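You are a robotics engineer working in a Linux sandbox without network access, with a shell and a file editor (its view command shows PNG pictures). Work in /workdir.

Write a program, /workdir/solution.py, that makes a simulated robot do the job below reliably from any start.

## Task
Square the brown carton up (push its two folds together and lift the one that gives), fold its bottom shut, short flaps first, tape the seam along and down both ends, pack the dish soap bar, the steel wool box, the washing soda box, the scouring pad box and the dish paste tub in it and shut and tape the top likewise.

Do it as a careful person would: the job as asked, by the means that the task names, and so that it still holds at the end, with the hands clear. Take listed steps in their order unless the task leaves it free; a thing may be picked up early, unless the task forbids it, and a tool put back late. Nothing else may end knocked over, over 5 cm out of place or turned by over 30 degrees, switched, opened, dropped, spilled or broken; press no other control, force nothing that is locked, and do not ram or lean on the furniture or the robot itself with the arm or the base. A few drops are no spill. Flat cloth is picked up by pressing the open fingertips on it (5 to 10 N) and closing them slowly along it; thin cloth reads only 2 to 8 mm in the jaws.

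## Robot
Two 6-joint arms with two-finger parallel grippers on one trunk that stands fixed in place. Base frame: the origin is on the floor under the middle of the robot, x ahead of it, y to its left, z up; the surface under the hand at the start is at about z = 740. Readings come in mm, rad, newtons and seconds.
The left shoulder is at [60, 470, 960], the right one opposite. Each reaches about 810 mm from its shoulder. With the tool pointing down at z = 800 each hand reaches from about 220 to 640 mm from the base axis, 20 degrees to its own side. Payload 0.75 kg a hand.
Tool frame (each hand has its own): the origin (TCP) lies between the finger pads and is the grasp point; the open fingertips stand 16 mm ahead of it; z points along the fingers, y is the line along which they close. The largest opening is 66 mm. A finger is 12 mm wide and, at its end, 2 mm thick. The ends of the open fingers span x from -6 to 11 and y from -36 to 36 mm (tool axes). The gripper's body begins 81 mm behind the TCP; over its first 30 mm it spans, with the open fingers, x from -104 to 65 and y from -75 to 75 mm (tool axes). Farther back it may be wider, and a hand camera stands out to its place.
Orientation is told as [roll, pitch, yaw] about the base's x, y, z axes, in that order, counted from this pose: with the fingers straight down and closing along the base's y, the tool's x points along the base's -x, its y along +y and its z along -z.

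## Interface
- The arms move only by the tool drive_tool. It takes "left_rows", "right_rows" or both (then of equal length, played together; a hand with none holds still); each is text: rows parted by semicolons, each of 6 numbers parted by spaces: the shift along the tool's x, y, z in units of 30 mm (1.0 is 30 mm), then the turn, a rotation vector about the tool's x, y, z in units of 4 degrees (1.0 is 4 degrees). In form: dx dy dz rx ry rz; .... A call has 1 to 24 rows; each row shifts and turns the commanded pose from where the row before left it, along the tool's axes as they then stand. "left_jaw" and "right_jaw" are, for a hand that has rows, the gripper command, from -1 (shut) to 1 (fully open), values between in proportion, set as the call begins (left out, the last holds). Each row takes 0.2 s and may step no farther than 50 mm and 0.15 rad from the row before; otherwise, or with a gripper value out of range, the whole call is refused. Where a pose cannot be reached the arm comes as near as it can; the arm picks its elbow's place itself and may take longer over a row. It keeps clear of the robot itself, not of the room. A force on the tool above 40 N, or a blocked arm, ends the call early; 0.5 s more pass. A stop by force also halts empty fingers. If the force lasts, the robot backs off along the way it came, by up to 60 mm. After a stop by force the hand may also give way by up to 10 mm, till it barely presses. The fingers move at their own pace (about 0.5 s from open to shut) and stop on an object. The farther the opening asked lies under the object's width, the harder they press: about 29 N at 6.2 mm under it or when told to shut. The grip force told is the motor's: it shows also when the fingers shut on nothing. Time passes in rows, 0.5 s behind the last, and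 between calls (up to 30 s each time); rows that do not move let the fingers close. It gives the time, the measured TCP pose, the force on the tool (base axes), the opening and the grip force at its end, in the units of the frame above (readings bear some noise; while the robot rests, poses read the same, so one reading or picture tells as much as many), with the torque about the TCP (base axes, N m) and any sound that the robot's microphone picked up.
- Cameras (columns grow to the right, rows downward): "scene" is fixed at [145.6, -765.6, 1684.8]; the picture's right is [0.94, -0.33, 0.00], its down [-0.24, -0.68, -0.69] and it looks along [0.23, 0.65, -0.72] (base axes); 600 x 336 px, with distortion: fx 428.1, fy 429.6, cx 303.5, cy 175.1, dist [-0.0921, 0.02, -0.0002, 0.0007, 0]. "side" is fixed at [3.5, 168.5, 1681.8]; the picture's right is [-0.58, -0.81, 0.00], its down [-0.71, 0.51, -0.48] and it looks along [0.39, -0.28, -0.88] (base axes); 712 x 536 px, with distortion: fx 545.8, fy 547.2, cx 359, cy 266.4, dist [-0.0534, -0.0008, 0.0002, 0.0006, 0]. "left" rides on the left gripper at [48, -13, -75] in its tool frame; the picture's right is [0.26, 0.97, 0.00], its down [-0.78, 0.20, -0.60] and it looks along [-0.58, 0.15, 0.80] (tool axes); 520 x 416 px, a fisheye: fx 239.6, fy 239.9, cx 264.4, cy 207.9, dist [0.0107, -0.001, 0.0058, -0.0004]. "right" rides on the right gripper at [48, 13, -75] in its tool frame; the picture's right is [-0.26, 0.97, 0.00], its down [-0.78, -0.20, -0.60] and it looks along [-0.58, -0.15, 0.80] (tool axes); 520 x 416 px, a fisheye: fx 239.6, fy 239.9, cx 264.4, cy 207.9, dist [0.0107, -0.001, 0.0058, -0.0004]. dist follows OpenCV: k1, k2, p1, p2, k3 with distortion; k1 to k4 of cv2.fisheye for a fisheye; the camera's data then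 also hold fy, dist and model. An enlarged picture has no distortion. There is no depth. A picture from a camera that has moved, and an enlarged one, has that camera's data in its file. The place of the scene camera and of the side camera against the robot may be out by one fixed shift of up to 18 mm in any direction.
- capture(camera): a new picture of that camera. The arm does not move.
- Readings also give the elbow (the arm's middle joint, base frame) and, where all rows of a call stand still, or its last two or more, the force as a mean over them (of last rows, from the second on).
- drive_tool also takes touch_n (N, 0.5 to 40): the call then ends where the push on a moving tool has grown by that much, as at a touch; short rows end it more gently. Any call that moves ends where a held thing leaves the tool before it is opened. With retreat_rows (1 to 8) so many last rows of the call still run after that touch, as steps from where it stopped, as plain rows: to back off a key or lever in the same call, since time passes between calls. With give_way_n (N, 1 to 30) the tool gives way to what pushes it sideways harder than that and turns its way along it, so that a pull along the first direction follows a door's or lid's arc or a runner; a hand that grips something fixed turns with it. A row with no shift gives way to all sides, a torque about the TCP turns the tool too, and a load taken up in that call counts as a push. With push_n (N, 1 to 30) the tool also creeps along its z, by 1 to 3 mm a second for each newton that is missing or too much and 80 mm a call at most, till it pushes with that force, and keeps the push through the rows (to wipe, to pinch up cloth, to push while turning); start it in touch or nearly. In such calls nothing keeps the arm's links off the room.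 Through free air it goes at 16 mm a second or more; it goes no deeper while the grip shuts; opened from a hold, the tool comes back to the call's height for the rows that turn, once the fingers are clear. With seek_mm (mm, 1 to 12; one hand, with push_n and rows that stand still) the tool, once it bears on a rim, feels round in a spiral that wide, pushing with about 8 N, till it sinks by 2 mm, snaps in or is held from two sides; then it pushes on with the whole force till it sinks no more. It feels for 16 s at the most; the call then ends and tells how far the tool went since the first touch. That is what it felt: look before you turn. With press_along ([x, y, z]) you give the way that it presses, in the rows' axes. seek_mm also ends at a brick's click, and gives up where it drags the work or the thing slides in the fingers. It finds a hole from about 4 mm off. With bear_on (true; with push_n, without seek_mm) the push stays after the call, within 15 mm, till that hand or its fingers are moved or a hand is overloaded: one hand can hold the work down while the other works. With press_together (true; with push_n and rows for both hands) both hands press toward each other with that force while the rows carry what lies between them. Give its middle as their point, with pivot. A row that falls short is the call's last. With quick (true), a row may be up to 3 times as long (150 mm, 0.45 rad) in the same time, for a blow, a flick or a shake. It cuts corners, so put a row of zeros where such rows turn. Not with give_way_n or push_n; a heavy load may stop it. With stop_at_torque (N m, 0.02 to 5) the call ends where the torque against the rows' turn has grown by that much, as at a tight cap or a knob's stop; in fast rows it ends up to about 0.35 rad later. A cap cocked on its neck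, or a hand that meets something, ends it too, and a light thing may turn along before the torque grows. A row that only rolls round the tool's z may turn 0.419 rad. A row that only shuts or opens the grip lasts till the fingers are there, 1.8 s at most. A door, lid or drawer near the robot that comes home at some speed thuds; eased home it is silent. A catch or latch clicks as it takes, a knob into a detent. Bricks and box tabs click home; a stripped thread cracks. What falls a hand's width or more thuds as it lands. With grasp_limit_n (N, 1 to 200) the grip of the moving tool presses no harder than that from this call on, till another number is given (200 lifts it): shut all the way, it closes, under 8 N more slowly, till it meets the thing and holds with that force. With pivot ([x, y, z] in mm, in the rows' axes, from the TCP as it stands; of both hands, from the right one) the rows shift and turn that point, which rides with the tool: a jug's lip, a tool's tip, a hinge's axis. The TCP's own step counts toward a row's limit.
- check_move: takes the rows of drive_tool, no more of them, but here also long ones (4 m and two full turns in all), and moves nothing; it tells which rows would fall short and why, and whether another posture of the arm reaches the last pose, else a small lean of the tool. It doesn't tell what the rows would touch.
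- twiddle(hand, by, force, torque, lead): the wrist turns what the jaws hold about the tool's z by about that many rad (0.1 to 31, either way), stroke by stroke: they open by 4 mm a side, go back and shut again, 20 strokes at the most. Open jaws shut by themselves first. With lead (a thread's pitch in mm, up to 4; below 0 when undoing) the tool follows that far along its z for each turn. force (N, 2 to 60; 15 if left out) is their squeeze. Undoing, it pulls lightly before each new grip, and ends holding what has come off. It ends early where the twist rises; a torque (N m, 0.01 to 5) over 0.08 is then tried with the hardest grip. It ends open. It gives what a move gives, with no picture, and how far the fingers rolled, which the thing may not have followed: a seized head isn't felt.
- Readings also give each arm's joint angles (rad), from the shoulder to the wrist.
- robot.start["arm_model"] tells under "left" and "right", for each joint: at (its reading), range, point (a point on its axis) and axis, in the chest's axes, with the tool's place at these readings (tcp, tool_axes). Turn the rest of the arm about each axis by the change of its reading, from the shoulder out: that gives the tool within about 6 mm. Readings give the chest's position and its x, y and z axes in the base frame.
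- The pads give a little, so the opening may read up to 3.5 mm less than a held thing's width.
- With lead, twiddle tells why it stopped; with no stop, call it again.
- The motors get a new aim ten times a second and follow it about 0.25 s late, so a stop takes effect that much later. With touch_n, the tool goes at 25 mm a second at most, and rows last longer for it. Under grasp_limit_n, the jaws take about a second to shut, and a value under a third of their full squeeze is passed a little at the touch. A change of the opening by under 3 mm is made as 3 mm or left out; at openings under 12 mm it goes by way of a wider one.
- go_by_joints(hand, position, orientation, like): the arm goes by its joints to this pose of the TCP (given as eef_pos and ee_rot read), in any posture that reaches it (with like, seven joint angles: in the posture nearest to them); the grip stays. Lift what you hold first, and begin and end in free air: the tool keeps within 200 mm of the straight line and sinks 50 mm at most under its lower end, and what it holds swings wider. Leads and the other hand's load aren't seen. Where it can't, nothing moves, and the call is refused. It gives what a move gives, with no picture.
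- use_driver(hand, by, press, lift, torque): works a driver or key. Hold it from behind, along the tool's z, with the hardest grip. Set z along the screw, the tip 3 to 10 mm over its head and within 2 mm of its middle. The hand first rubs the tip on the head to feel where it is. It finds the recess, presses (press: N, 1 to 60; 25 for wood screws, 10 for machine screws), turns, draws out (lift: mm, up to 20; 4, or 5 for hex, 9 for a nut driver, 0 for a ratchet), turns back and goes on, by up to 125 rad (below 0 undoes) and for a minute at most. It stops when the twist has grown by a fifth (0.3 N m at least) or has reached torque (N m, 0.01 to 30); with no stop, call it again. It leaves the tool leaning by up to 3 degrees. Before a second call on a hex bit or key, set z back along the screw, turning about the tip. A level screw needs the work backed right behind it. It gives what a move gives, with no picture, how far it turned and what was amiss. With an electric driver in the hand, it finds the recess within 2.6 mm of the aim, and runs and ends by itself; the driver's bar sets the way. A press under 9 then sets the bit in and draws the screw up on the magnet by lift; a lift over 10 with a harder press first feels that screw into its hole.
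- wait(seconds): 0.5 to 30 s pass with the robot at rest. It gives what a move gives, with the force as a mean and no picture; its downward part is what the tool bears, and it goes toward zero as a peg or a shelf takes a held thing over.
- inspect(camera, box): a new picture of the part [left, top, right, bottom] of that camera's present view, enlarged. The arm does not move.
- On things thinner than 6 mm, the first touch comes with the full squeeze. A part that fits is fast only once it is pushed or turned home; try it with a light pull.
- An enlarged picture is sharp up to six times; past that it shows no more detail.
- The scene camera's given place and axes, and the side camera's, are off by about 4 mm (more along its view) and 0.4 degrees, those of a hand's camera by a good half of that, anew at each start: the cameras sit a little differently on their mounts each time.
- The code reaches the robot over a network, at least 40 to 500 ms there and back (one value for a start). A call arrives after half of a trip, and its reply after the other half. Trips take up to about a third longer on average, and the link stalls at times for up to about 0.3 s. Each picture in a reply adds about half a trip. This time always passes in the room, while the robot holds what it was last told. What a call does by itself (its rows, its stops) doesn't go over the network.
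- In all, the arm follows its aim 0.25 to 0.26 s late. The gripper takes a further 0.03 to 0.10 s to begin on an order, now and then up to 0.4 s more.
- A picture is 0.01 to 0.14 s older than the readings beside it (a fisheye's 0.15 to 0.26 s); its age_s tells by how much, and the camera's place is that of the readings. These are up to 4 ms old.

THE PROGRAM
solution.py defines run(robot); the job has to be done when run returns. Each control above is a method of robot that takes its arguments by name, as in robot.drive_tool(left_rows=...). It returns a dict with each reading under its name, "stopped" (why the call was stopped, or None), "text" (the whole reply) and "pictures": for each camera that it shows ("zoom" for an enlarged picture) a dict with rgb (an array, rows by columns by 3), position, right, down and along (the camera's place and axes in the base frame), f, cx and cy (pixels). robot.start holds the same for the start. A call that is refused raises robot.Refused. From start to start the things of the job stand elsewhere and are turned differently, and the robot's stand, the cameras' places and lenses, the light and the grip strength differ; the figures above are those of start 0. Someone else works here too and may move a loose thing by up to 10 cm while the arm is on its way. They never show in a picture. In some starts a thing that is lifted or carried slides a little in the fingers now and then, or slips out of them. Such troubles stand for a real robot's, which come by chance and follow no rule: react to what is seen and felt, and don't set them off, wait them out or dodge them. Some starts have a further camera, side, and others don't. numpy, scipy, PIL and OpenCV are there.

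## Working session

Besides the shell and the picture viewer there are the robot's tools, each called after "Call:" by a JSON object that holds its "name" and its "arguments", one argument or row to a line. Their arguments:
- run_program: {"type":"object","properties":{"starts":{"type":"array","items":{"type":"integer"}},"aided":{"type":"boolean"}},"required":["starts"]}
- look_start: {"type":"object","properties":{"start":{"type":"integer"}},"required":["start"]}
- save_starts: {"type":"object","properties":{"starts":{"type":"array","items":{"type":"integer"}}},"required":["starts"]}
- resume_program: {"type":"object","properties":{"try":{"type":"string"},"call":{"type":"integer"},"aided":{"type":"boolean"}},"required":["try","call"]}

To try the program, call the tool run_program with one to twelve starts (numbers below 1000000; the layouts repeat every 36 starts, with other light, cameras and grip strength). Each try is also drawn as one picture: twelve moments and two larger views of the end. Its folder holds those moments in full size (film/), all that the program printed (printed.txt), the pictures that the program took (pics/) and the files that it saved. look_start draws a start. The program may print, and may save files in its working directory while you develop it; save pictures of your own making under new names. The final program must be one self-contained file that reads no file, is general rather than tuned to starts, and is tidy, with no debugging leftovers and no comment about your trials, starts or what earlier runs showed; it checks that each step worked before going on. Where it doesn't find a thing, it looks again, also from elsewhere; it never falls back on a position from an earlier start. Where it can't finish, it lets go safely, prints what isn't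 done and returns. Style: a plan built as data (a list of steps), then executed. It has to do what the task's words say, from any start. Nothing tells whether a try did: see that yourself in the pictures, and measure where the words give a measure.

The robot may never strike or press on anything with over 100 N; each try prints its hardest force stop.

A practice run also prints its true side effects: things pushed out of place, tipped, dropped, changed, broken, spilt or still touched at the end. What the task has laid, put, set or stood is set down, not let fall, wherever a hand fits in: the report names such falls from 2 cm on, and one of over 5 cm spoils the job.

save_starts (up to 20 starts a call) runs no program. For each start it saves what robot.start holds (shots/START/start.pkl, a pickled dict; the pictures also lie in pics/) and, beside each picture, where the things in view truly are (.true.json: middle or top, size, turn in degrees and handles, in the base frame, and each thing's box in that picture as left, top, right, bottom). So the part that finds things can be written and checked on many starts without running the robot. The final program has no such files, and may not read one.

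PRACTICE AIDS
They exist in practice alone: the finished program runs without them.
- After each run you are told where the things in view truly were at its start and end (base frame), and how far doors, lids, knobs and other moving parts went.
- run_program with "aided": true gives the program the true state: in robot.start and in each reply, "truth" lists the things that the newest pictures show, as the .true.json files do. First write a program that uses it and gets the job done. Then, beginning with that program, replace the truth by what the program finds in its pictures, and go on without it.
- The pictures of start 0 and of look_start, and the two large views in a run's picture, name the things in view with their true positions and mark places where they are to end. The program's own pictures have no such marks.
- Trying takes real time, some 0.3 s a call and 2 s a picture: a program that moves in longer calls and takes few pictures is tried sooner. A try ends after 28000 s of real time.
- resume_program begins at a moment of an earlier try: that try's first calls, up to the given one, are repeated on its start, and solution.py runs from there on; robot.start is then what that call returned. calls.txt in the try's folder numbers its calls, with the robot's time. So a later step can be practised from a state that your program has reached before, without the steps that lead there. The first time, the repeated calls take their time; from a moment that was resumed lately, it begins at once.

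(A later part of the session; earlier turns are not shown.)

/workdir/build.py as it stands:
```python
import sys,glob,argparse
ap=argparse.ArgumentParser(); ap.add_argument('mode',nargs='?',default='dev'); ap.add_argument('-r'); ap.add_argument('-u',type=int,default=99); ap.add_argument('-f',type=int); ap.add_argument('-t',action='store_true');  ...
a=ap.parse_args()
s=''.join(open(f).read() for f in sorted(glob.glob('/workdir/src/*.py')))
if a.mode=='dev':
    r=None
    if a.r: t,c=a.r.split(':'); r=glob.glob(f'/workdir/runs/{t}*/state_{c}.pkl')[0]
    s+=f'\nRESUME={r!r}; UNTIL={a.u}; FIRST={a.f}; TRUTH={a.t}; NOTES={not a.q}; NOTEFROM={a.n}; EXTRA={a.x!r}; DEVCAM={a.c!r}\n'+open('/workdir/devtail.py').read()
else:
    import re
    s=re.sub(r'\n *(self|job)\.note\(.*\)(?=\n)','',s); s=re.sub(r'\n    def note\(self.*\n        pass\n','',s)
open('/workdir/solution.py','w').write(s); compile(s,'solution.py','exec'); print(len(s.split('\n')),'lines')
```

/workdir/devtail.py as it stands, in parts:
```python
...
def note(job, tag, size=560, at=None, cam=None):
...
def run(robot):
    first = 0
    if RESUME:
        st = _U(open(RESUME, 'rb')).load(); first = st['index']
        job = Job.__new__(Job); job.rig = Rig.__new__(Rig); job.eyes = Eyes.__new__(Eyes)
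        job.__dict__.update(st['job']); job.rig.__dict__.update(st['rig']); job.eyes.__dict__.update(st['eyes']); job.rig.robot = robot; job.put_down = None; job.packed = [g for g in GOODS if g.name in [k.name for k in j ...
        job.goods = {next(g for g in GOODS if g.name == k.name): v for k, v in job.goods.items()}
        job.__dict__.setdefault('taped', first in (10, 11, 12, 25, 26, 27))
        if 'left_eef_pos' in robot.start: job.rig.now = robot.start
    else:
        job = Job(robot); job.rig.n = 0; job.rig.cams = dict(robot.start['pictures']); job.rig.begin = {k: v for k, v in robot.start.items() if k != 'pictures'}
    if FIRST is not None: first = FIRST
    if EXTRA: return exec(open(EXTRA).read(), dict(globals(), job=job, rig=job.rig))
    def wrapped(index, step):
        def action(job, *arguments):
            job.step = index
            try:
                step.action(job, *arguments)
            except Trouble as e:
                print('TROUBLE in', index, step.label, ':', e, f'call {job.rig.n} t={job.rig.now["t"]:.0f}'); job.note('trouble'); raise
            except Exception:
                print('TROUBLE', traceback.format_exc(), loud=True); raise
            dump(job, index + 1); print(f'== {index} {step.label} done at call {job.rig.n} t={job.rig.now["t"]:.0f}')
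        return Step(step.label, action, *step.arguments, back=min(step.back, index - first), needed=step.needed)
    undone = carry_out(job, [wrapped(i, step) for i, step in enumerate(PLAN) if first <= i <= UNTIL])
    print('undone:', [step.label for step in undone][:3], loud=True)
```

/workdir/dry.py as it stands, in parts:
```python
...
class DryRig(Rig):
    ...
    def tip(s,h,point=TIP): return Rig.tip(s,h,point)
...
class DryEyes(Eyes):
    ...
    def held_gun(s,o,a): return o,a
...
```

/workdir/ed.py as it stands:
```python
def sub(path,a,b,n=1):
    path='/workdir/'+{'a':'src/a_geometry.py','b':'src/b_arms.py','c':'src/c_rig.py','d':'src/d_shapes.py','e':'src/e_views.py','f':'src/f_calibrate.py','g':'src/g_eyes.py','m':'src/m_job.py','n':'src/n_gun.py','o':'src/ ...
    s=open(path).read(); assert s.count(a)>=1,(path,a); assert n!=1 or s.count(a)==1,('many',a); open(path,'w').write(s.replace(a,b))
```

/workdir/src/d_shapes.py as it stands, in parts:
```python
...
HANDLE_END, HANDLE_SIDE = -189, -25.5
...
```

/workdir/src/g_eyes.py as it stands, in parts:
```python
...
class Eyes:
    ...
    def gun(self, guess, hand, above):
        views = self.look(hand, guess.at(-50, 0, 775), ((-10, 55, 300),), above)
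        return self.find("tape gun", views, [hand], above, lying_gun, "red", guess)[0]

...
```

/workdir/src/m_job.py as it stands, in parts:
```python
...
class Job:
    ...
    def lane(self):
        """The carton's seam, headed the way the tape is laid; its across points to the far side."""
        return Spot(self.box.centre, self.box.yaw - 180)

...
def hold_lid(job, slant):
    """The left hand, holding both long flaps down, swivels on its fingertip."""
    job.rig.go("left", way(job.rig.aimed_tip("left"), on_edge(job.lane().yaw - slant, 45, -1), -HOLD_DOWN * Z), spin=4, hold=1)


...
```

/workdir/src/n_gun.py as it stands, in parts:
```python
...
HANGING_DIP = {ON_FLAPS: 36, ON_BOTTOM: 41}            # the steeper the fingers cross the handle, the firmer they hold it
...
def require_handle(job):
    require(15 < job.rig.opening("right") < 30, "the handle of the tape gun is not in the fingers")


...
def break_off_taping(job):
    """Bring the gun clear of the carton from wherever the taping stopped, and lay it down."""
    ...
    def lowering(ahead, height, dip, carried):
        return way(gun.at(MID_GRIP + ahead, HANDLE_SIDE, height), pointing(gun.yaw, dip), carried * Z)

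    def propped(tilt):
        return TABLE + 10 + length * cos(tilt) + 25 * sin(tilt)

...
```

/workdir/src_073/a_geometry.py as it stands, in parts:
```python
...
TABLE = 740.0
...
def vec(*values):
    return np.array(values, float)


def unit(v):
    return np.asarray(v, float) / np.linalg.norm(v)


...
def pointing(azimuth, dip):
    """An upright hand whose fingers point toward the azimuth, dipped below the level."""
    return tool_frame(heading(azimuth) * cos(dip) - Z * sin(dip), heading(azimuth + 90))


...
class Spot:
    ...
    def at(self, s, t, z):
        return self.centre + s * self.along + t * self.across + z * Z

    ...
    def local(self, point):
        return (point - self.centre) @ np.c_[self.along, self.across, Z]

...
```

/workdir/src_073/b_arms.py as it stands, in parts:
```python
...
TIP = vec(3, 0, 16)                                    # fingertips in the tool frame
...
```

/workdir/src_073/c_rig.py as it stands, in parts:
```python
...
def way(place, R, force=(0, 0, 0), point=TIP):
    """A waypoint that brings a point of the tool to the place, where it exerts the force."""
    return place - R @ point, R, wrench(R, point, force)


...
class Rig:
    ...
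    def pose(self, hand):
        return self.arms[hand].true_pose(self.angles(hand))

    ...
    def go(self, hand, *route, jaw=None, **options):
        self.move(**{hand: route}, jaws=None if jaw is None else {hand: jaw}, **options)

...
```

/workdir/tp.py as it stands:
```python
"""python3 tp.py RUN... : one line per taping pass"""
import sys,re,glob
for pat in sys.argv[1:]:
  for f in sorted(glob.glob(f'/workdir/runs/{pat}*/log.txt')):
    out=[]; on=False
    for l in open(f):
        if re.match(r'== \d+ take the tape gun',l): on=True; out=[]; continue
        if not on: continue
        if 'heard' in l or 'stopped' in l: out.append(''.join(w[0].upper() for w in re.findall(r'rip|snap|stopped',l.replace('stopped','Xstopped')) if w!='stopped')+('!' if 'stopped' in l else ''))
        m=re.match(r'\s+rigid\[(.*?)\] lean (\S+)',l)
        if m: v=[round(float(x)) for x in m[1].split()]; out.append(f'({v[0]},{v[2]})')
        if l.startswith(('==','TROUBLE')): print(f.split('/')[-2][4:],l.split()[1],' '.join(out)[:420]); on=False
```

Call:
{"name": "resume_program", "arguments": {
  "try": "073_start955",
  "call": 403,
  "aided": true
}}

```text
start 955: the program ran to its end; ended at 910 s after 59 calls; force stops 0; side effects: ct box back top is still touched; ct box front top is still touched; picture: runs/074_start955/film.png
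truly, at the start (base frame, mm): dish soap bar middle [300.0, -280.0, 755.0], turned -88.0 degrees; brown carton inside top [401.0, 59.0, 813.0], turned -108.0 degrees; steel wool box middle [378.0, -301.0, 760.0], turned -90.0 degrees; washing soda box middle [452.0, -291.0, 758.0], turned -92.0 degrees; scouring pad box middle [531.0, -293.0, 759.0], turned -91.0 degrees; dish paste tub middle [631.0, -305.0, 759.0], turned 160.0 degrees; folded blue t-shirt middle [411.0, -474.0, 770.0], turned -89.0 degrees; folded cream t-shirt middle [417.0, -469.0, 750.0], turned -91.0 degrees; brown carton left bottom flap middle [374.0, 100.0, 748.0], turned to 0.0 degrees (shut 90.0, open 0.0); brown carton front bottom flap middle [361.0, 72.0, 742.0], turned to 0.0 degrees (shut 90.0, open 0.0); brown carton left wall middle [452.0, 74.0, 748.0], turned to 2.0 degrees (shut 90.0, open 0.0); brown carton back bottom flap middle [317.0, -61.0, 751.0], turned to 0.0 degrees (shut 90.0, open 0.0); brown carton back wall middle [400.0, -88.0, 751.0], turned to 178.0 degrees (shut 90.0, open 0.0); brown carton right bottom flap middle [312.0, -91.0, 744.0], turned to -0.0 degrees (shut 90.0, open 0.0); brown carton left top flap middle [531.0, 48.0, 748.0], turned to 0.0 degrees (shut 90.0, open 0.0); brown carton right wall middle [390.0, -116.0, 744.0], turned to 2.0 degrees (shut 90.0, open 0.0)
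truly, at the end (base frame, mm): brown carton middle [394.0, 73.0, 792.0], turned -42.0 degrees; dish soap bar middle [323.0, 64.0, 762.0], turned -129.0 degrees; brown carton inside top [345.0, 20.0, 748.0], turned -42.0 degrees; steel wool box middle [415.0, -18.0, 805.0], turned -130.0 degrees; washing soda box middle [371.0, 37.0, 761.0], turned -131.0 degrees; scouring pad box middle [407.0, -13.0, 766.0], turned -131.0 degrees; brown carton right top flap middle [396.0, -28.0, 839.0], turned to 90.0 degrees (shut 90.0, open 0.0); brown carton back top flap middle [326.0, -11.0, 843.0], turned to 90.3 degrees (shut 90.0, open 0.0); brown carton front top flap middle [370.0, 47.0, 845.0], turned to 87.5 degrees (shut 90.0, open 0.0); brown carton right wall middle [423.0, -51.0, 792.0], turned to 87.3 degrees (shut 90.0, open 0.0); brown carton back wall middle [302.0, -37.0, 792.0], turned to 92.7 degrees (shut 90.0, open 0.0); brown carton right bottom flap middle [396.0, -28.0, 745.0], turned to 89.7 degrees (shut 90.0, open 0.0); brown carton left top flap middle [300.0, 64.0, 839.0], turned to 90.0 degrees (shut 90.0, open 0.0); brown carton back bottom flap middle [326.0, -11.0, 742.0], turned to 90.0 degrees (shut 90.0, open 0.0); brown carton front bottom flap middle [370.0, 47.0, 742.0], turned to 90.0 degrees (shut 90.0, open 0.0); brown carton left bottom flap middle [300.0, 64.0, 745.0], turned to 89.7 degrees (shut 90.0, open 0.0)
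truly, parts that move: brown carton left bottom flap turns from 90 (shut) to 0 (open) degrees: 0 at the start, 0 to 147.7 on the way, 89.7 at the end; brown carton front bottom flap turns from 90 (shut) to 0 (open) degrees: 0 at the start, 0 to 90.4 on the way, 90 at the end; brown carton left wall turns from 90 (shut) to 0 (open) degrees: 2 at the start, 2 to 135 on the way, 87.3 at the end; brown carton back bottom flap turns from 90 (shut) to 0 (open) degrees: 0 at the start, -8.4 to 90.4 on the way, 90 at the end; brown carton back wall turns from 90 (shut) to 0 (open) degrees: 178 at the start, 45 to 178 on the way, 92.7 at the end; brown carton right bottom flap turns from 90 (shut) to 0 (open) degrees: -0 at the start, -0 to 147.8 on the way, 89.7 at the end; brown carton left top flap turns from 90 (shut) to 0 (open) degrees: 0 at the start, 0 to 147.3 on the way, 90 at the end; brown carton right wall turns from 90 (shut) to 0 (open) degrees: 2 at the start, 2 to 135 on the way, 87.3 at the end
undone: []
```

```bash
cd /workdir && cut -c1-200 runs/074_start955/log.txt | head -30; ls runs/073_start810/state_6*; python3 build.py -r 073_start810:640 -f 21 -u 26; sed -i 's/first in (10, 11, 12, 25, 26, 27))/st["index"] in (10, 11, 12, 25, 26, 27))/' devtail.py; python3 build.py -r 073_start810:640 -f 21 -u 26
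```

```text
#411 over: l[402.4  92.  809.5] d[ 0.9  1.1 -1.4] F[ 2. -9.  7.] w0 r[402.5 -56.1 830.1] d[-0.8 -1.1 -3.6] F[-4.  0. 14.] w0 Fb=90 Lb=90 Rb=90 Lt=147 Rt=103 box[377.5  18.  792. ] 91 soda[ -4 -29 761]
#418 behind: l[284.5  69.5 907.4] d[ 0.5 -0.3  0.6] F[ 1.  0. -3.] w0 r[402.9 -56.1 829.8] d[-0.3 -1.1 -3.9] F[-2.  1. 16.] w0 Kb=90 Fb=90 Rb=90 Lt=89 Rt=104 box[377.5  18.  792. ] 91 soda[ -4 -29 761
#420 trapped: l[352.5  69.4 847.2] d[-0.3 -1.2 -0.3] F[-4.  4. 11.] w0 r[403.1 -56.2 829.7] d[-0.1 -1.2 -4. ] F[-3.  3. 16.] w0 Lb=90 Rb=90 Kt=90 Lt=90 Rt=104 box[377.5  18.  792. ] 91 soda[ -4 -30 76
   eyes #425 standing carton: [377.12, 10.17, 90.53, 1.2, 88.64, 51.8, 88.27, 86.93, 0.0, 0.0] 0.99 362
== 20 fold the short top flaps done at call 425 t=845
   eyes #427 tape gun: [638.56, -48.78, 65.65] 0.99 120
== 21 lay the tape gun ready for the top done at call 428 t=852
#440 turned: l[371.8  82.3 885.4] d[-0.3 -0.7  1.7] F[0. 0. 8.] w2 Fb=90 Lb=90 Kt=52 Lt=89 Rt=89 box[347.  17. 792.] 138 soda[ -4 -30 761] y1 t0 paste[ -2 -28 798] y-36 t0 pad[-64 -17 766] y1 t0 wool[
#447 right folded: l[372.8  81.8 884.9] d[ 0.7 -1.1  4.2] F[-2.  3. 20.] w2 r[312.9  15.4 845.5] d[ 1.9 -2.  -0.2] F[ -7. -12.  20.] w0 Kb=90 Fb=90 Lb=90 Kt=90 Lt=90 Rt=90 box[347.   16.5 792. ] 138 s
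   eyes #451 standing carton: [346.53, 10.73, 136.51, 0.79, 90.0, 91.72, 90.18, 87.05, 0.0, 0.0] 0.99 175
#456 left folded: l[352.9  28.6 843.9] d[-1.5  0.7 -1.7] F[ 3.  1. 18.] w0 r[313.6  17.  845.7] d[ 2.7 -0.5 -0. ] F[-4. -8. 17.] w0 Kb=90 Fb=90 Lb=90 Kt=90 Ft=90 Lt=90 Rt=90 box[348.  18. 792.] 138 so
#460 held: l[380.1 -33.2 844.6] d[-0.2  0.4 -0.1] F[ 9. -8.  5.] w0 r[274.3 -22.3 949.2] d[-1.3 -1.7 -1.1] F[ 2.  6. -2.] w0 Kb=90 Fb=90 Rb=90 Kt=90 Ft=88 Lt=90 Rt=90 box[348.  18. 792.] 138 soda[ -4 
   eyes #462 standing carton: [347.24, 9.34, 136.8, 90.14, 90.43, 90.0, 90.0, 87.06, 0.0, 0.0] 1.01 162
== 22 fold the long top flaps done at call 462 t=909
undone: []
runs/073_start810/state_631.pkl
runs/073_start810/state_640.pkl
runs/073_start810/state_648.pkl
runs/073_start810/state_671.pkl
2172 lines
2172 lines
```

Call:
{"name": "resume_program", "arguments": {
  "try": "073_start810",
  "call": 640,
  "aided": true
}}

```text
start 810: the program ran to its end; ended at 1668 s after 174 calls; force stops 0; side effects: none; picture: runs/075_start810/film.png
truly, at the start (base frame, mm): brown carton middle [469.0, 132.0, 742.0], turned -96.0 degrees; dish soap bar middle [308.0, -223.0, 755.0], turned 85.0 degrees; brown carton inside top [424.0, 136.0, 813.0], turned -96.0 degrees; steel wool box middle [427.0, -152.0, 760.0], turned -95.0 degrees; washing soda box middle [515.0, -157.0, 758.0], turned -99.0 degrees; scouring pad box middle [658.0, -135.0, 759.0], turned 28.0 degrees; dish paste tub middle [698.0, -248.0, 759.0], turned -108.0 degrees; brown carton right bottom flap middle [369.0, -29.0, 744.0], turned to -0.0 degrees (shut 90.0, open 0.0); folded blue t-shirt middle [461.0, -324.0, 770.0], turned -89.0 degrees; brown carton right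 wall middle [451.0, -38.0, 744.0], turned to 2.0 degrees (shut 90.0, open 0.0); brown carton back bottom flap middle [369.0, 1.0, 751.0], turned to 0.0 degrees (shut 90.0, open 0.0); folded cream t-shirt middle [467.0, -318.0, 750.0], turned -91.0 degrees; brown carton back wall middle [454.0, -8.0, 751.0], turned to 178.0 degrees (shut 90.0, open 0.0); brown carton left bottom flap middle [390.0, 170.0, 748.0], turned to 0.0 degrees (shut 90.0, open 0.0); brown carton front bottom flap middle [383.0, 140.0, 742.0], turned to 0.0 degrees (shut 90.0, open 0.0); brown carton back top flap middle [540.0, -16.0, 751.0], turned to 0.0 degrees (shut 90.0, open 0.0)
truly, at the end (base frame, mm): brown carton middle [395.0, 65.0, 792.0], turned -45.0 degrees; dish soap bar middle [321.0, 58.0, 762.0], turned 46.0 degrees; brown carton inside top [344.0, 15.0, 748.0], turned -45.0 degrees; steel wool box middle [413.0, -26.0, 805.0], turned -132.0 degrees; washing soda box middle [366.0, 31.0, 761.0], turned -134.0 degrees; scouring pad box middle [403.0, -23.0, 766.0], turned 45.0 degrees; dish paste tub middle [369.0, 33.0, 798.0], turned -81.0 degrees; brown carton right top flap middle [392.0, -35.0, 839.0], turned to 89.9 degrees (shut 90.0, open 0.0); brown carton back top flap middle [323.0, -15.0, 843.0], turned to 90.0 degrees (shut 90.0, open 0.0); brown carton left top flap middle [300.0, 60.0, 839.0], turned to 89.9 degrees (shut 90.0, open 0.0); brown carton right wall middle [419.0, -59.0, 792.0], turned to 87.5 degrees (shut 90.0, open 0.0); brown carton front top flap middle [370.0, 40.0, 843.0], turned to 90.3 degrees (shut 90.0, open 0.0); brown carton back wall middle [298.0, -41.0, 792.0], turned to 92.5 degrees (shut 90.0, open 0.0); brown carton left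 wall middle [274.0, 84.0, 792.0], turned to 87.5 degrees (shut 90.0, open 0.0); folded blue t-shirt middle [461.0, -324.0, 770.0], turned -89.0 degrees; folded cream t-shirt middle [467.0, -318.0, 750.0], turned -91.0 degrees
truly, parts that move: brown carton right bottom flap turns from 90 (shut) to 0 (open) degrees: -0 at the start, -0 to 147.7 on the way, 89.7 at the end; brown carton right wall turns from 90 (shut) to 0 (open) degrees: 2 at the start, 2 to 135 on the way, 87.5 at the end; brown carton back bottom flap turns from 90 (shut) to 0 (open) degrees: 0 at the start, -9 to 90.4 on the way, 90 at the end; brown carton back wall turns from 90 (shut) to 0 (open) degrees: 178 at the start, 45 to 178 on the way, 92.5 at the end; brown carton left bottom flap turns from 90 (shut) to 0 (open) degrees: 0 at the start, 0 to 146.5 on the way, 89.7 at the end; brown carton front bottom flap turns from 90 (shut) to 0 (open) degrees: 0 at the start, -1.5 to 90.4 on the way, 90 at the end; brown carton back top flap turns from 90 (shut) to 0 (open) degrees: 0 at the start, -0.3 to 90.4 on the way, 90 at the end; brown carton left wall turns from 90 (shut) to 0 (open) degrees: 2 at the start, 2 to 135 on the way, 87.5 at the end
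undone: []
```

```bash
cd /workdir; python3 tp.py 075; grep -v "rigid\|IKWARN" runs/075_start810/log.txt | cut -c1-170 | grep -v "heard\|roll" | head -50; grep -A1 "roll 108\|roll 35\|roll -45" runs/075_start810/log.txt | grep rigid
```

```text
start810 24 (-131,-61) RSR (-87,-48) RR (-86,-9) (-98,22) R (-39,11) RR R (47,10) RR (127,-4) (135,-3) (110,-4) (110,-48) S (201,-20)
start810 24 (-133,-72) RSR (-85,-40) RR (-68,5) (-99,33) R (-39,9) R RR (49,2) RR RR (128,-16) (138,-10) R (107,-20) SR (106,-54) S (214,-25)
   eyes #642 tape gun: [602.58, 64.06, 63.68] 0.99 116
== 21 lay the tape gun ready for the top done at call 643 t=1326
== 22 fold the long top flaps done at call 647 t=1335
   eyes #649 tape gun: [602.84, 64.38, 63.73] 0.99 116
   rig 652 reached [-0.5  0.6 -0.1]
#654 gripped: l[379.5 -29.5 842.3] d[-1.4  1.7 -2.5] F[ 2. -2. 18.] w0 r[576.6 -46.9 767.8] d[ 0.8  1.3 -0.2] F[-5. -5.  3.] w22 Kb=90 Rb=90 Kt=90 Ft=90 Lt=90 Rt=90 box[3
   eyes #662 held gun: [-0.0, -0.25, -0.01, 7.59, 1.11, -1.1] 0.64 87 [497.54, -194.01, 858.58]
#663 plumb: l[379.4 -29.5 842.3] d[-1.4  1.7 -2.5] F[-0.  1. 19.] w0 r[ 440.2 -202.6 1076.4] d[ 0.4 -2.2  1.3] F[ 6.  2. -4.] w22 Kb=90 Rb=90 Kt=90 Ft=90 Lt=90 Rt=90 box[
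== 23 take the tape gun for the top done at call 663 t=1362
  [689] right hand out of reach, approached as far as the arm can: row 1 (row 1: joint 2 at its end (1 is at the shoulder); short by 9.0 mm and 0.017 rad)
== 24 tape the top done at call 701 t=1447
   eyes #710 tape gun: [613.21, 74.12, 61.26] 0.99 116
== 25 lay the tape gun down after the top done at call 710 t=1470
   eyes #713 standing carton: [347.69, 13.03, 135.43, 89.19, 89.76, 90.84, 90.15, 86.79, 0.0, 0.0] 0.99 388
   eyes #718 tape: [0.63, 0.59, 0.61]
   eyes #718 tape: [-0.05, 0.26, 0.24]
   eyes #718 tape: [0.06, 0.57, 0.59, 0.59, 0.58, 0.56, 0.57, 0.57, 0.57, 0.54]
TROUBLE in 26 see the top taped without gaps : the tape has gaps call 718 t=1482
#719 trouble: Kt=90 Ft=90 Lt=90 Rt=90 box[346.5  12.5 792. ] 135
Could not see the top taped without gaps: the tape has gaps
   eyes #721 standing carton: [347.75, 13.07, 135.43, 89.08, 89.49, 91.02, 90.23, 86.81, 0.0, 0.0] 0.99 392
   eyes #723 tape gun: [612.91, 73.92, 61.23] 0.99 116
   rig 727 reached [-1.9 -0.8  2.5]
#732 gripped: r[554.4 -82.2 767.7] d[-1.4  0.8 -0.3] F[ 6.  3. -1.] w22 Kb=90 Fb=90 Rb=90 Kt=90 Ft=90 Rt=90
   eyes #737 tape gun: [601.39, 54.67, 60.53] 0.99 116
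== 21 lay the tape gun ready for the top done at call 738 t=1511
== 22 fold the long top flaps done at call 743 t=1522
   eyes #745 tape gun: [601.27, 54.19, 60.48] 0.99 116
   rig 747 reached [-0.4  0.7  1.4]
#750 gripped: l[381.7 -32.6 842.4] d[ 1.1 -0.7 -2.4] F[ 3. -4. 16.] w0 r[568.1 -55.6 767.7] d[ 0.3  1.  -0.3] F[-9. -6.  3.] w22 Kb=90 Rb=90 Kt=90 Ft=90 Lt=90 Rt=90 box[3
   eyes #758 held gun: [-0.0, -0.23, -0.01, 7.52, 1.13, -1.03] 0.64 85 [491.07, -193.29, 857.5]
#759 plumb: l[381.6 -32.6 842.4] d[ 1.  -0.6 -2.4] F[ 2. -2. 15.] w0 r[ 436.  -198.6 1076.6] d[-1.8  3.4  1.6] F[ 4.  3. -4.] w22 Kb=90 Rb=90 Kt=90 Ft=90 Lt=90 Rt=90 box[
== 23 take the tape gun for the top done at call 759 t=1549
== 24 tape the top done at call 797 t=1633
   eyes #806 tape gun: [607.49, 60.07, 60.15] 0.99 116
== 25 lay the tape gun down after the top done at call 806 t=1656
   eyes #809 standing carton: [347.88, 12.97, 135.34, 86.06, 89.82, 87.42, 90.13, 87.02, 0.0, 0.0] 0.99 386
   eyes #814 tape: [0.64, 0.59, 0.6]
   eyes #814 tape: [0.29, 0.25, 0.24]
   eyes #814 tape: [0.62, 0.57, 0.58, 0.6, 0.58, 0.57, 0.57, 0.58, 0.56, 0.54]
== 26 see the top taped without gaps done at call 814 t=1668
undone: []
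      rigid[-39.    0.5  11.3] lean 11 F[ 2.7 -9.4  0.4] M[35.2 31.2  4. ] w220
      rigid[47.  -0.8  9.9] lean 25 F[-0.1  0.1  5.9] M[ 7.5 21.1 -4. ] w220
      rigid[126.6  -4.1  -4.3] lean 44 F[ -6.6 -10.9  -6.8] M[  4.6 -58.1 -15. ] w220
      rigid[-38.8   0.4   8.6] lean 11 F[ 2.4 -8.9  2.1] M[30.1 50.7  6. ] w220
      rigid[48.7 -3.5  2.4] lean 24 F[0.1 1.  5.8] M[ 8.7 29.6 -4. ] w227
      rigid[127.8  -5.4 -16.3] lean 43 F[-2.4 -5.8 -4. ] M[  0.4 -44.6  -2. ] w227
```

```bash
cd /workdir && for f in runs/07[235]*/log.txt; do awk -v n=${f:5:12} '/held gun/{g=$0; sub(/.*held gun:/,"",g); m=""} /IKWARN.*right/{if(g!=""&&m=="")m=$7" "$9" "$14" "$15" "$16" "$17" "$18" "$19} /^#[0-9]+ roll 136/{print n, substr(g,1,44), m, $7,$8,$9,$10,$11,$12,$13,$14,$15,$16,$17,$18; g=""}' $f; done | cut -c1-130; grep -B3 -A12 "\[689\]" runs/075_start810/log.txt | cut -c1-200
```

```text
072_start361  [-0.01, -0.02, -0.01, 10.35, 1.49, -3.93] 0  911.4] d[ 0.8 1.8 -2.5] F[-1. 2. 14.] w0 r[ 626.4 -228.1
072_start361  [-0.0, -0.07, -0.01, 8.26, 1.46, -3.72] 0.6  842.1] d[ 0.3 -0.8 -2.7] F[-3. 4. 14.] w0 r[ 620.4 -225.8
072_start430  [-0.01, -0.22, 0.01, 1.71, 0.76, -0.27] 0.4  912.9] d[ 1.8 1.3 -1.1] F[-2. 2. 13.] w0 r[ 617.8 -226.
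072_start430  [-0.01, -0.22, 0.02, 0.76, 0.76, 0.23] 0.55 589 0.03 [0.03, 1.19, 0.68, 1.45, 1.67, -0.43] 843.7] d[-0.8 1.8 -1.1] F
072_start447  [-0.0, -0.03, -0.01, 6.95, 0.79, -3.86] 0.6  911.8] d[ 2.3 1.1 -2.3] F[-2. 2. 14.] w0 r[ 615.5 -218.3
072_start447  [-0.0, -0.07, -0.0, 5.57, 0.53, -3.2] 0.62   842.6] d[-2.4 2.4 -2.1] F[-1. 3. 15.] w0 r[ 610.2 -223.3 899.4]
072_start492  [-0.0, -0.04, -0.01, 2.84, 1.67, -3.35] 0.6  914. ] d[-1.1 -0.8 -0.1] F[-2. 2. 16.] w0 r[ 626.1 -243.3
072_start492  [-0.0, -0.06, -0.0, 2.98, 1.95, -3.73] 0.63  844.5] d[-0.3 0.8 -0.4] F[-2. 4. 16.] w0 r[ 612.1 -232.8 905.8]
072_start545  [-0.0, -0.09, -0.0, 9.11, 2.0, -2.4] 0.66 9  911.2] d[ 0. -0.8 -2.8] F[ 2. -1. 11.] w0 r[ 654.1
072_start598  [-0.01, -0.11, -0.01, 6.2, 1.9, -3.69] 0.51  912.2] d[ 0.3 2. -1.9] F[-2. 2. 14.] w0 r[ 613.1 -232.8
072_start598  [-0.0, -0.12, -0.01, 5.27, 1.6, -3.52] 0.6  591 0.01 [0.06, 1.22, 0.64, 1.47, 1.6, -0.38] 843. ] d[-0.5 0.7 -1.9] F[
072_start620  [0.0, -0.1, -0.0, 8.79, 1.65, -3.03] 0.59 8  911.5] d[-1.3 0.3 -2.5] F[ 0. 0. 13.] w0 r[ 612.7 -220.7
072_start620  [-0.0, -0.1, 0.0, 8.39, 1.13, -3.17] 0.63 8  842.4] d[-2.1 1. -2.4] F[-2. 2. 15.] w0 r[ 624.8 -214.9 906.
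072_start657  [-0.01, -0.04, -0.01, 5.81, 3.39, -3.36] 0.  913.7] d[-1.4 1.2 -0.5] F[-1. 2. 15.] w0 r[ 610.2 -212.6 973.4]
072_start657  [-0.0, -0.01, -0.0, 0.18, 2.13, -0.62] 0.52  844.6] d[-3.7 1. -0.2] F[-3. 4. 18.] w0 r[ 612.2 -232.5 904.3]
072_start704  [0.0, -0.14, -0.01, 6.63, 1.84, -3.49] 0.6   912.7] d[-1.3 0. -1.4] F[-1. 2. 14.] w0 r[ 616.9 -214.4 971.7]
072_start704  [-0.0, -0.13, -0.01, 6.02, 1.99, -3.82] 0.6  843.6] d[-1.8 -0.2 -1.2] F[-4. 5. 15.] w0 r[ 615.1 -212.2 892.1]
072_start749  [-0.02, -0.05, -0.0, 7.42, 1.07, -1.38] 0.5  911.2] d[-0.6 -0.3 -2.8] F[-2. 3. 15.] w0 r[ 613. -227.1 977.9]
072_start749  [0.01, -0.08, -0.0, 8.92, 1.84, -2.48] 0.65  842.2] d[-1.9 1.4 -2.6] F[-3. 4. 15.] w0 r[ 620.2 -223.1 906.2]
072_start769  [-0.0, -0.06, -0.01, 10.25, 1.53, -4.92] 0.  912.2] d[-1.3 -0.1 -1.9] F[-2. 3. 14.] w0 r[ 618.3 -222.4 974.7]
073_start514  [-0.01, -0.02, -0.0, 7.79, 1.53, -3.83] 0.6  912.8] d[-1. 0.6 -1.2] F[-1. 0. 15.] w0 r[ 622.7 -220.3 981.3]
073_start514  [-0.0, -0.15, -0.0, 6.83, 1.44, -3.83] 0.56  913. ] d[-0.7 0.2 -1.1] F[-0. 0. 14.] w0 r[ 623.2 -218.6
073_start545  [0.0, -0.02, -0.0, 10.47, 1.71, -2.59] 0.72  911.4] d[-1.3 -1. -2.7] F[-0. 1. 13.] w0 r[ 636.1 -223.9 973.6]
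073_start545  [-0.0, -0.01, -0.0, 8.56, 1.37, -2.01] 0.71  911.5] d[-1.7 0.3 -2.5] F[-1. 2. 14.] w0 r[ 639.7 -221.5 970.
073_start545  [0.0, -0.01, -0.0, 9.61, 1.76, -2.73] 0.72   911.5] d[ 0.7 0.5 -2.5] F[-3. 2. 13.] w0 r[ 641.6 -223.2
073_start545  [-0.0, -0.07, -0.0, 8.08, 1.28, -1.21] 0.75  842.1] d[-1.8 2.8 -2.6] F[-2. 3. 13.] w0 r[ 622.3 -239.8 900.2]
073_start769  [-0.0, -0.04, -0.0, 10.41, 2.19, -4.56] 0.6  912.3] d[-0.8 1. -1.8] F[-0. 1. 14.] w0 r[ 629.9 -219.4 977.8]
073_start769  [-0.0, -0.06, 0.01, 6.57, 0.52, -2.2] 0.56   843.3] d[-1.9 0.7 -1.5] F[-2. 3. 15.] w0 r[ 619.5 -223.5 907.1]
073_start794  [-0.0, -0.05, -0.0, 9.75, 1.25, -3.47] 0.67  911.5] d[-1.2 1.2 -2.5] F[-2. 3. 14.] w0 r[ 628.2 -215.9 982.7]
073_start794  [-0.0, -0.07, -0.0, 9.04, 1.18, -2.41] 0.61  842.2] d[-1.7 2.3 -2.6] F[-3. 4. 15.] w0 r[ 617.3 -221.7 906.6]
073_start810  [-0.0, -0.21, -0.01, 7.87, 1.17, -2.35] 0.6  912.4] d[ 1.1 -1.3 -1.7] F[-0. 1. 13.] w0 r[ 618.4 -212.8
073_start810  [-0.0, -0.23, -0.01, 6.92, 0.89, -2.08] 0.6 592 0.00 [0.07, 1.22, 0.62, 1.4, 1.65, -0.4] 842.9] d[-0.2 1.4 -1.9] F[-
073_start861  [-0.01, -0.21, -0.01, 3.24, 1.74, -0.98] 0.  913.2] d[-2.8 -1.8 -0.9] F[-0. 1. 16.] w0 r[ 614.8 -214. 966.4]
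073_start861  [-0.01, -0.21, -0.01, 3.14, 1.89, -1.14] 0. 592 -0.00 [0.08, 1.22, 0.63, 1.38, 1.62, -0.35] 844.1] d[-2.5 -1.2 -0.7]
073_start878  [0.01, -0.19, 0.0, 4.33, 1.52, -1.18] 0.56   913.5] d[-0.6 -1.2 -0.6] F[-1. 1. 14.] w0 r[ 615.1 -211.9 968.5]
073_start878  [-0.0, -0.19, 0.01, 2.47, 1.41, -0.59] 0.59  844.5] d[-1.8 -1. -0.4] F[-4. 5. 16.] w0 r[ 610.4 -233.2 906.3]
073_start904  [0.0, -0.01, 0.0, 3.17, 1.45, -1.18] 0.67 1  912.7] d[ 0.1 2.2 -1.3] F[ 0. 1. 14.] w0 r[ 611.4
073_start904  [0.0, -0.07, 0.0, 0.81, 1.55, -1.91] 0.71 9  843.7] d[-1.6 -0.6 -1.2] F[-3. 3. 16.] w0 r[ 608.8 -228. 913.
073_start932  [-0.01, -0.11, -0.01, 6.94, 0.42, -3.74] 0.  911.6] d[ 0.7 -0.1 -2.4] F[-2. 4. 14.] w0 r[ 619.4 -220.2
073_start932  [-0.01, -0.06, -0.01, 6.23, 0.54, -4.81] 0.  911.9] d[-0.2 0.7 -2.1] F[-3. 3. 14.] w0 r[ 622.8 -216.7 981.6]
073_start932  [-0.01, -0.08, -0.01, 6.17, 0.77, -4.08] 0.  911.6] d[-1.7 1.7 -2.5] F[-2. 3. 13.] w0 r[ 624.3 -216. 981.9]
073_start932  [-0.0, -0.15, 0.0, 5.87, 0.42, -4.72] 0.64   842.4] d[-2.7 0.8 -2.5] F[-3. 4. 16.] w0 r[ 613.9 -219. 909.9]
073_start932  [-0.0, -0.14, 0.0, 6.24, 0.68, -4.37] 0.66   842.5] d[-2.5 0.6 -2.3] F[-4. 4. 14.] w0 r[ 613.4 -221.2 911.6]
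073_start932  [-0.0, -0.15, 0.0, 6.3, 0.46, -4.4] 0.64 83  842.4] d[-1.5 0.1 -2.4] F[-3. 4. 14.] w0 r[ 612.1 -227.5 912.9]
073_start955  [0.0, -0.1, -0.0, 6.48, 2.96, -4.44] 0.45 7  913.4] d[-1.4 0.9 -0.7] F[ 0. 0. 16.] w0 r[ 618.7 -224.3
073_start972  [-0.0, -0.1, -0.01, 8.11, 2.03, -4.42] 0.61  912.6] d[-2.2 0.3 -1.5] F[ 0. 2. 14.] w0 r[ 627. -221.8
073_start972  [-0.0, -0.05, -0.01, 6.9, 1.74, -4.32] 0.63  843.6] d[-3.2 -0.1 -1.1] F[-4. 4. 15.] w0 r[ 616.1 -228.1 904.7]
075_start810  [-0.0, -0.25, -0.01, 7.59, 1.11, -1.1] 0.64 595 -0.02 [0.07, 1.24, 0.58, 1.39, 1.67, -0.37] 842.9] d[-3.6 2.3 -1.9] 
075_start810  [-0.0, -0.23, -0.01, 7.52, 1.13, -1.03] 0.6 590 0.02 [0.07, 1.2, 0.67, 1.4, 1.64, -0.42] 842.9] d[-0. 1.2 -1.8] F[-3
#688 roll 136 -12: l[410.8  20.6 842.9] d[-3.6  2.3 -1.9] F[-3.  3. 14.] w0 r[ 608.3 -221.5  903.5] d[-1.1 -0.3  7.5] F[-15.  -1.  -1.] w22 Fb=90 Rb=90 Kt=90 Ft=90 Lt=90 Rt=90 box[346.   12.5 792. ] 1
      rigid[134.9   2.6  -2.6] lean 82 F[ -9.8 -11.4  -1.3] M[ -9.  -68.4 -22. ] w220
  IKWARN #689 right near 594 far 595 room -0.02 q4 1.67 dq 0.00 [0.07, 1.24, 0.58, 1.39, 1.67, -0.37]
  [689] right hand out of reach, approached as far as the arm can: row 1 (row 1: joint 2 at its end (1 is at the shoulder); short by 9.0 mm and 0.017 rad)
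  IKWARN #691 right near 593 far 594 room -0.01 q4 1.68 dq 0.00 [0.07, 1.23, 0.6, 1.41, 1.68, -0.39]
  IKWARN #692 right near 593 far 594 room -0.01 q4 1.68 dq 0.00 [0.07, 1.23, 0.6, 1.41, 1.68, -0.39]
  IKWARN #693 right near 572 far 590 room 0.02 q4 1.61 dq 0.06 [0.08, 1.2, 0.66, 1.4, 1.66, -0.42]
#694 roll 106 -14: l[411.   20.5 843. ] d[-3.4  2.2 -1.9] F[-2.  3. 16.] w0 r[ 591.1 -206.7  893.8] d[ 4.9 -4.6 -0.5] F[23. -7. -8.] w23 Fb=90 Rb=90 Kt=90 Ft=90 Lt=90 Rt=90 box[346.5  12.5 792. ] 135
      rigid[110.    4.8  -4.3] lean 84 F[21.8 11.1 -8.3] M[ -11.1 -102.3   41. ] w230
  IKWARN #695 right near 570 far 576 room 0.02 q4 1.61 dq 0.01 [0.1, 1.2, 0.83, 1.39, 1.61, -0.58]
#696 roll 106 -59: l[410.9  20.5 843. ] d[-3.5  2.2 -1.9] F[-3.  4. 15.] w0 r[ 590.6 -206.5  851.7] d[ 6.2 -2.3  2.4] F[-7. -8.  2.] w23 Fb=90 Rb=90 Kt=90 Ft=90 Lt=90 Rt=90 box[346.   12.5 792. ] 135
      rigid[109.6   6.5 -47.6] lean 84 F[  0.8 -10.5   2.4] M[  5.3 -56.    7. ] w230
  [697] heard: snap
#699 roll 215 -20: l[410.8  20.4 842.7] d[-3.6  2.1 -2.1] F[-3.  2. 14.] w0 r[ 538.9 -156.6 1041.2] d[ 3.2  6.6 -2.6] F[ 3.  0. -7.] w23 Fb=90 Rb=90 Kt=90 Ft=90 Lt=90 Rt=90 box[346.5  12.5 792. ] 135
      rigid[200.7   0.3 -19.8] lean 23 F[ 2.2  2.3 -6.8] M[ -8.1 -14.7  10. ] w230
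== 24 tape the top done at call 701 t=1447
```

```bash
cd /workdir && cat > e1.py <<'E'
from ed import sub
sub('n','''def take_gun(job):
    """Lift the gun by its handle and let it swing plumb between the fingers."""
''','''def hang(job):
    """The dip of the fingers at which the held gun hangs plumb."""
    return np.degrees(np.arctan2(job.held[1][2, 0], job.held[1][0, 0]))


def swing_plumb(job, grip, dip):
    """With the fingers at that dip, ease their hold on the handle till the gun has swung plumb, and see how it sits."""
    rig = job.rig
    rig.go("right", way(job.lane().at(215, -90, 1075), pointing(job.box.yaw - 90, dip), 5 * Z), step=10, spin=3, hold=3)
    rig.grip("right", 0, grasp_limit_n=14)
    hold_lid(job, 72)
    rig.grip("right", 0, grasp_limit_n=200)
    rig.arms["right"].trim = np.zeros(6)
    down = unit(rig.pose("right")[1].T @ -Z * [1, 0, 1])
    axes = np.c_[down, Y, np.cross(down, Y)]
    job.held, job.put_down = (TIP - 3 * Z - axes @ vec(grip[0], HANDLE_SIDE, grip[2]), axes), lambda: break_off_taping(job)
    require_handle(job)
    job.held = job.eyes.held_gun(*job.held)


def take_gun(job):
    """Lift the gun by its handle and let it hang between the fingers."""
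''')
sub('n','''    gun, hanging = job.gun, job.lane().at(215, -90, 1075)
    pivot = gun.local(rig.tip("right", TIP - 3 * Z))
''','''    gun, wanted = job.gun, HANGING_DIP[job.hinge]
    grip = gun.local(rig.tip("right", TIP - 3 * Z))
''')
sub('n','''    rig.go("right", way(hanging, pointing(job.box.yaw - 90, HANGING_DIP[job.hinge]), 5 * Z), step=10, spin=3, hold=3)
    rig.grip("right", 0, grasp_limit_n=14)
    hold_lid(job, 72)
    rig.grip("right", 0, grasp_limit_n=200)
    rig.arms["right"].trim = np.zeros(6)
    down = unit(rig.pose("right")[1].T @ -Z * [1, 0, 1])
    axes = np.c_[down, Y, np.cross(down, Y)]
    job.held, job.put_down = (TIP - 3 * Z - axes @ vec(pivot[0], HANDLE_SIDE, pivot[2]), axes), lambda: break_off_taping(job)
    require_handle(job)
    job.held = job.eyes.held_gun(*job.held)
    job.note("plumb", at=hanging - 100 * Z)
''','''    swing_plumb(job, grip, wanted)
    if hang(job) > wanted + 8:
        swing_plumb(job, grip, max(2 * wanted + 3 - hang(job), 22))
    job.note("plumb %d" % hang(job), at=job.lane().at(215, -90, 975))
''')
sub('n','''    hang = np.degrees(np.arctan2(axes[2, 0], axes[0, 0]))
''','''    plumb = hang(job)
''')
sub('n','''TABLE + length + 70, hang, 5), lowering(35, TABLE + length + 45, hang - 22, 5)''','''TABLE + length + 70, plumb, 5), lowering(35, TABLE + length + 45, plumb - 22, 5)''')
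sub('n','propped(24), hang - 20, 4)','propped(24), plumb - 20, 4)')
sub('n','np.interp(lean, [25, 42], [10, 7])','np.interp(lean, [25, 42], [10, 9])')
E
python3 e1.py; grep -h "plumb" runs/073_start810/log.txt runs/073_start514/log.txt | cut -c1-50; SET='DryEyes.held_gun=lambda s,o,a:(TIP+rot_exp(-0.23*Y)@(o-TIP),rot_exp(-0.23*Y)@a)' python3 dry.py 0 5 18 8:10;  SET='DryEyes.held_gun=lambda s,o,a:(TIP+rot_exp(-0.23*Y)@(o-TIP),rot_exp(-0.23*Y)@a)' python3 dry.py 0 5 18 23:25
```

```text
#262 plumb: l[385.  -26.8 911.7] d[ 0.3 -2.3 -2.3]
#585 plumb: l[380.  -31.4 842.4] d[-0.3  1.1 -2.4]
#286 plumb: l[380.8 -22.6 912.6] d[-1.9 -0.4 -1.3]
#380 plumb: l[380.3 -25.  912.8] d[-1.1 -0.4 -1.2]
18 t=534 STAYS steel wool box 2:drag 2:set_dowx2 ready=[-28 -84],62 6:slide_g
9 b hands-cam-roll n=3 18:-17 0:-17 5:-17 n220,n268
9 b hands-rail-roll n=3 18:-1 0:-1 5:-1 n220
10 r lift n=3 0:-7 18:-6 5:-3 n310
18 t=1077 STAYS steel wool box 2:drag 2:set_dowx2 ready=[-28 -84],62 6:slide_g 18:drag
24 b hands-cam-roll n=3 5:-17 18:-17 0:-17 n220,n268
24 b hands-rail-roll n=3 5:-1 18:-1 0:-1 n220
25 r lift n=3 0:-7 18:-7 5:-4 n310
```

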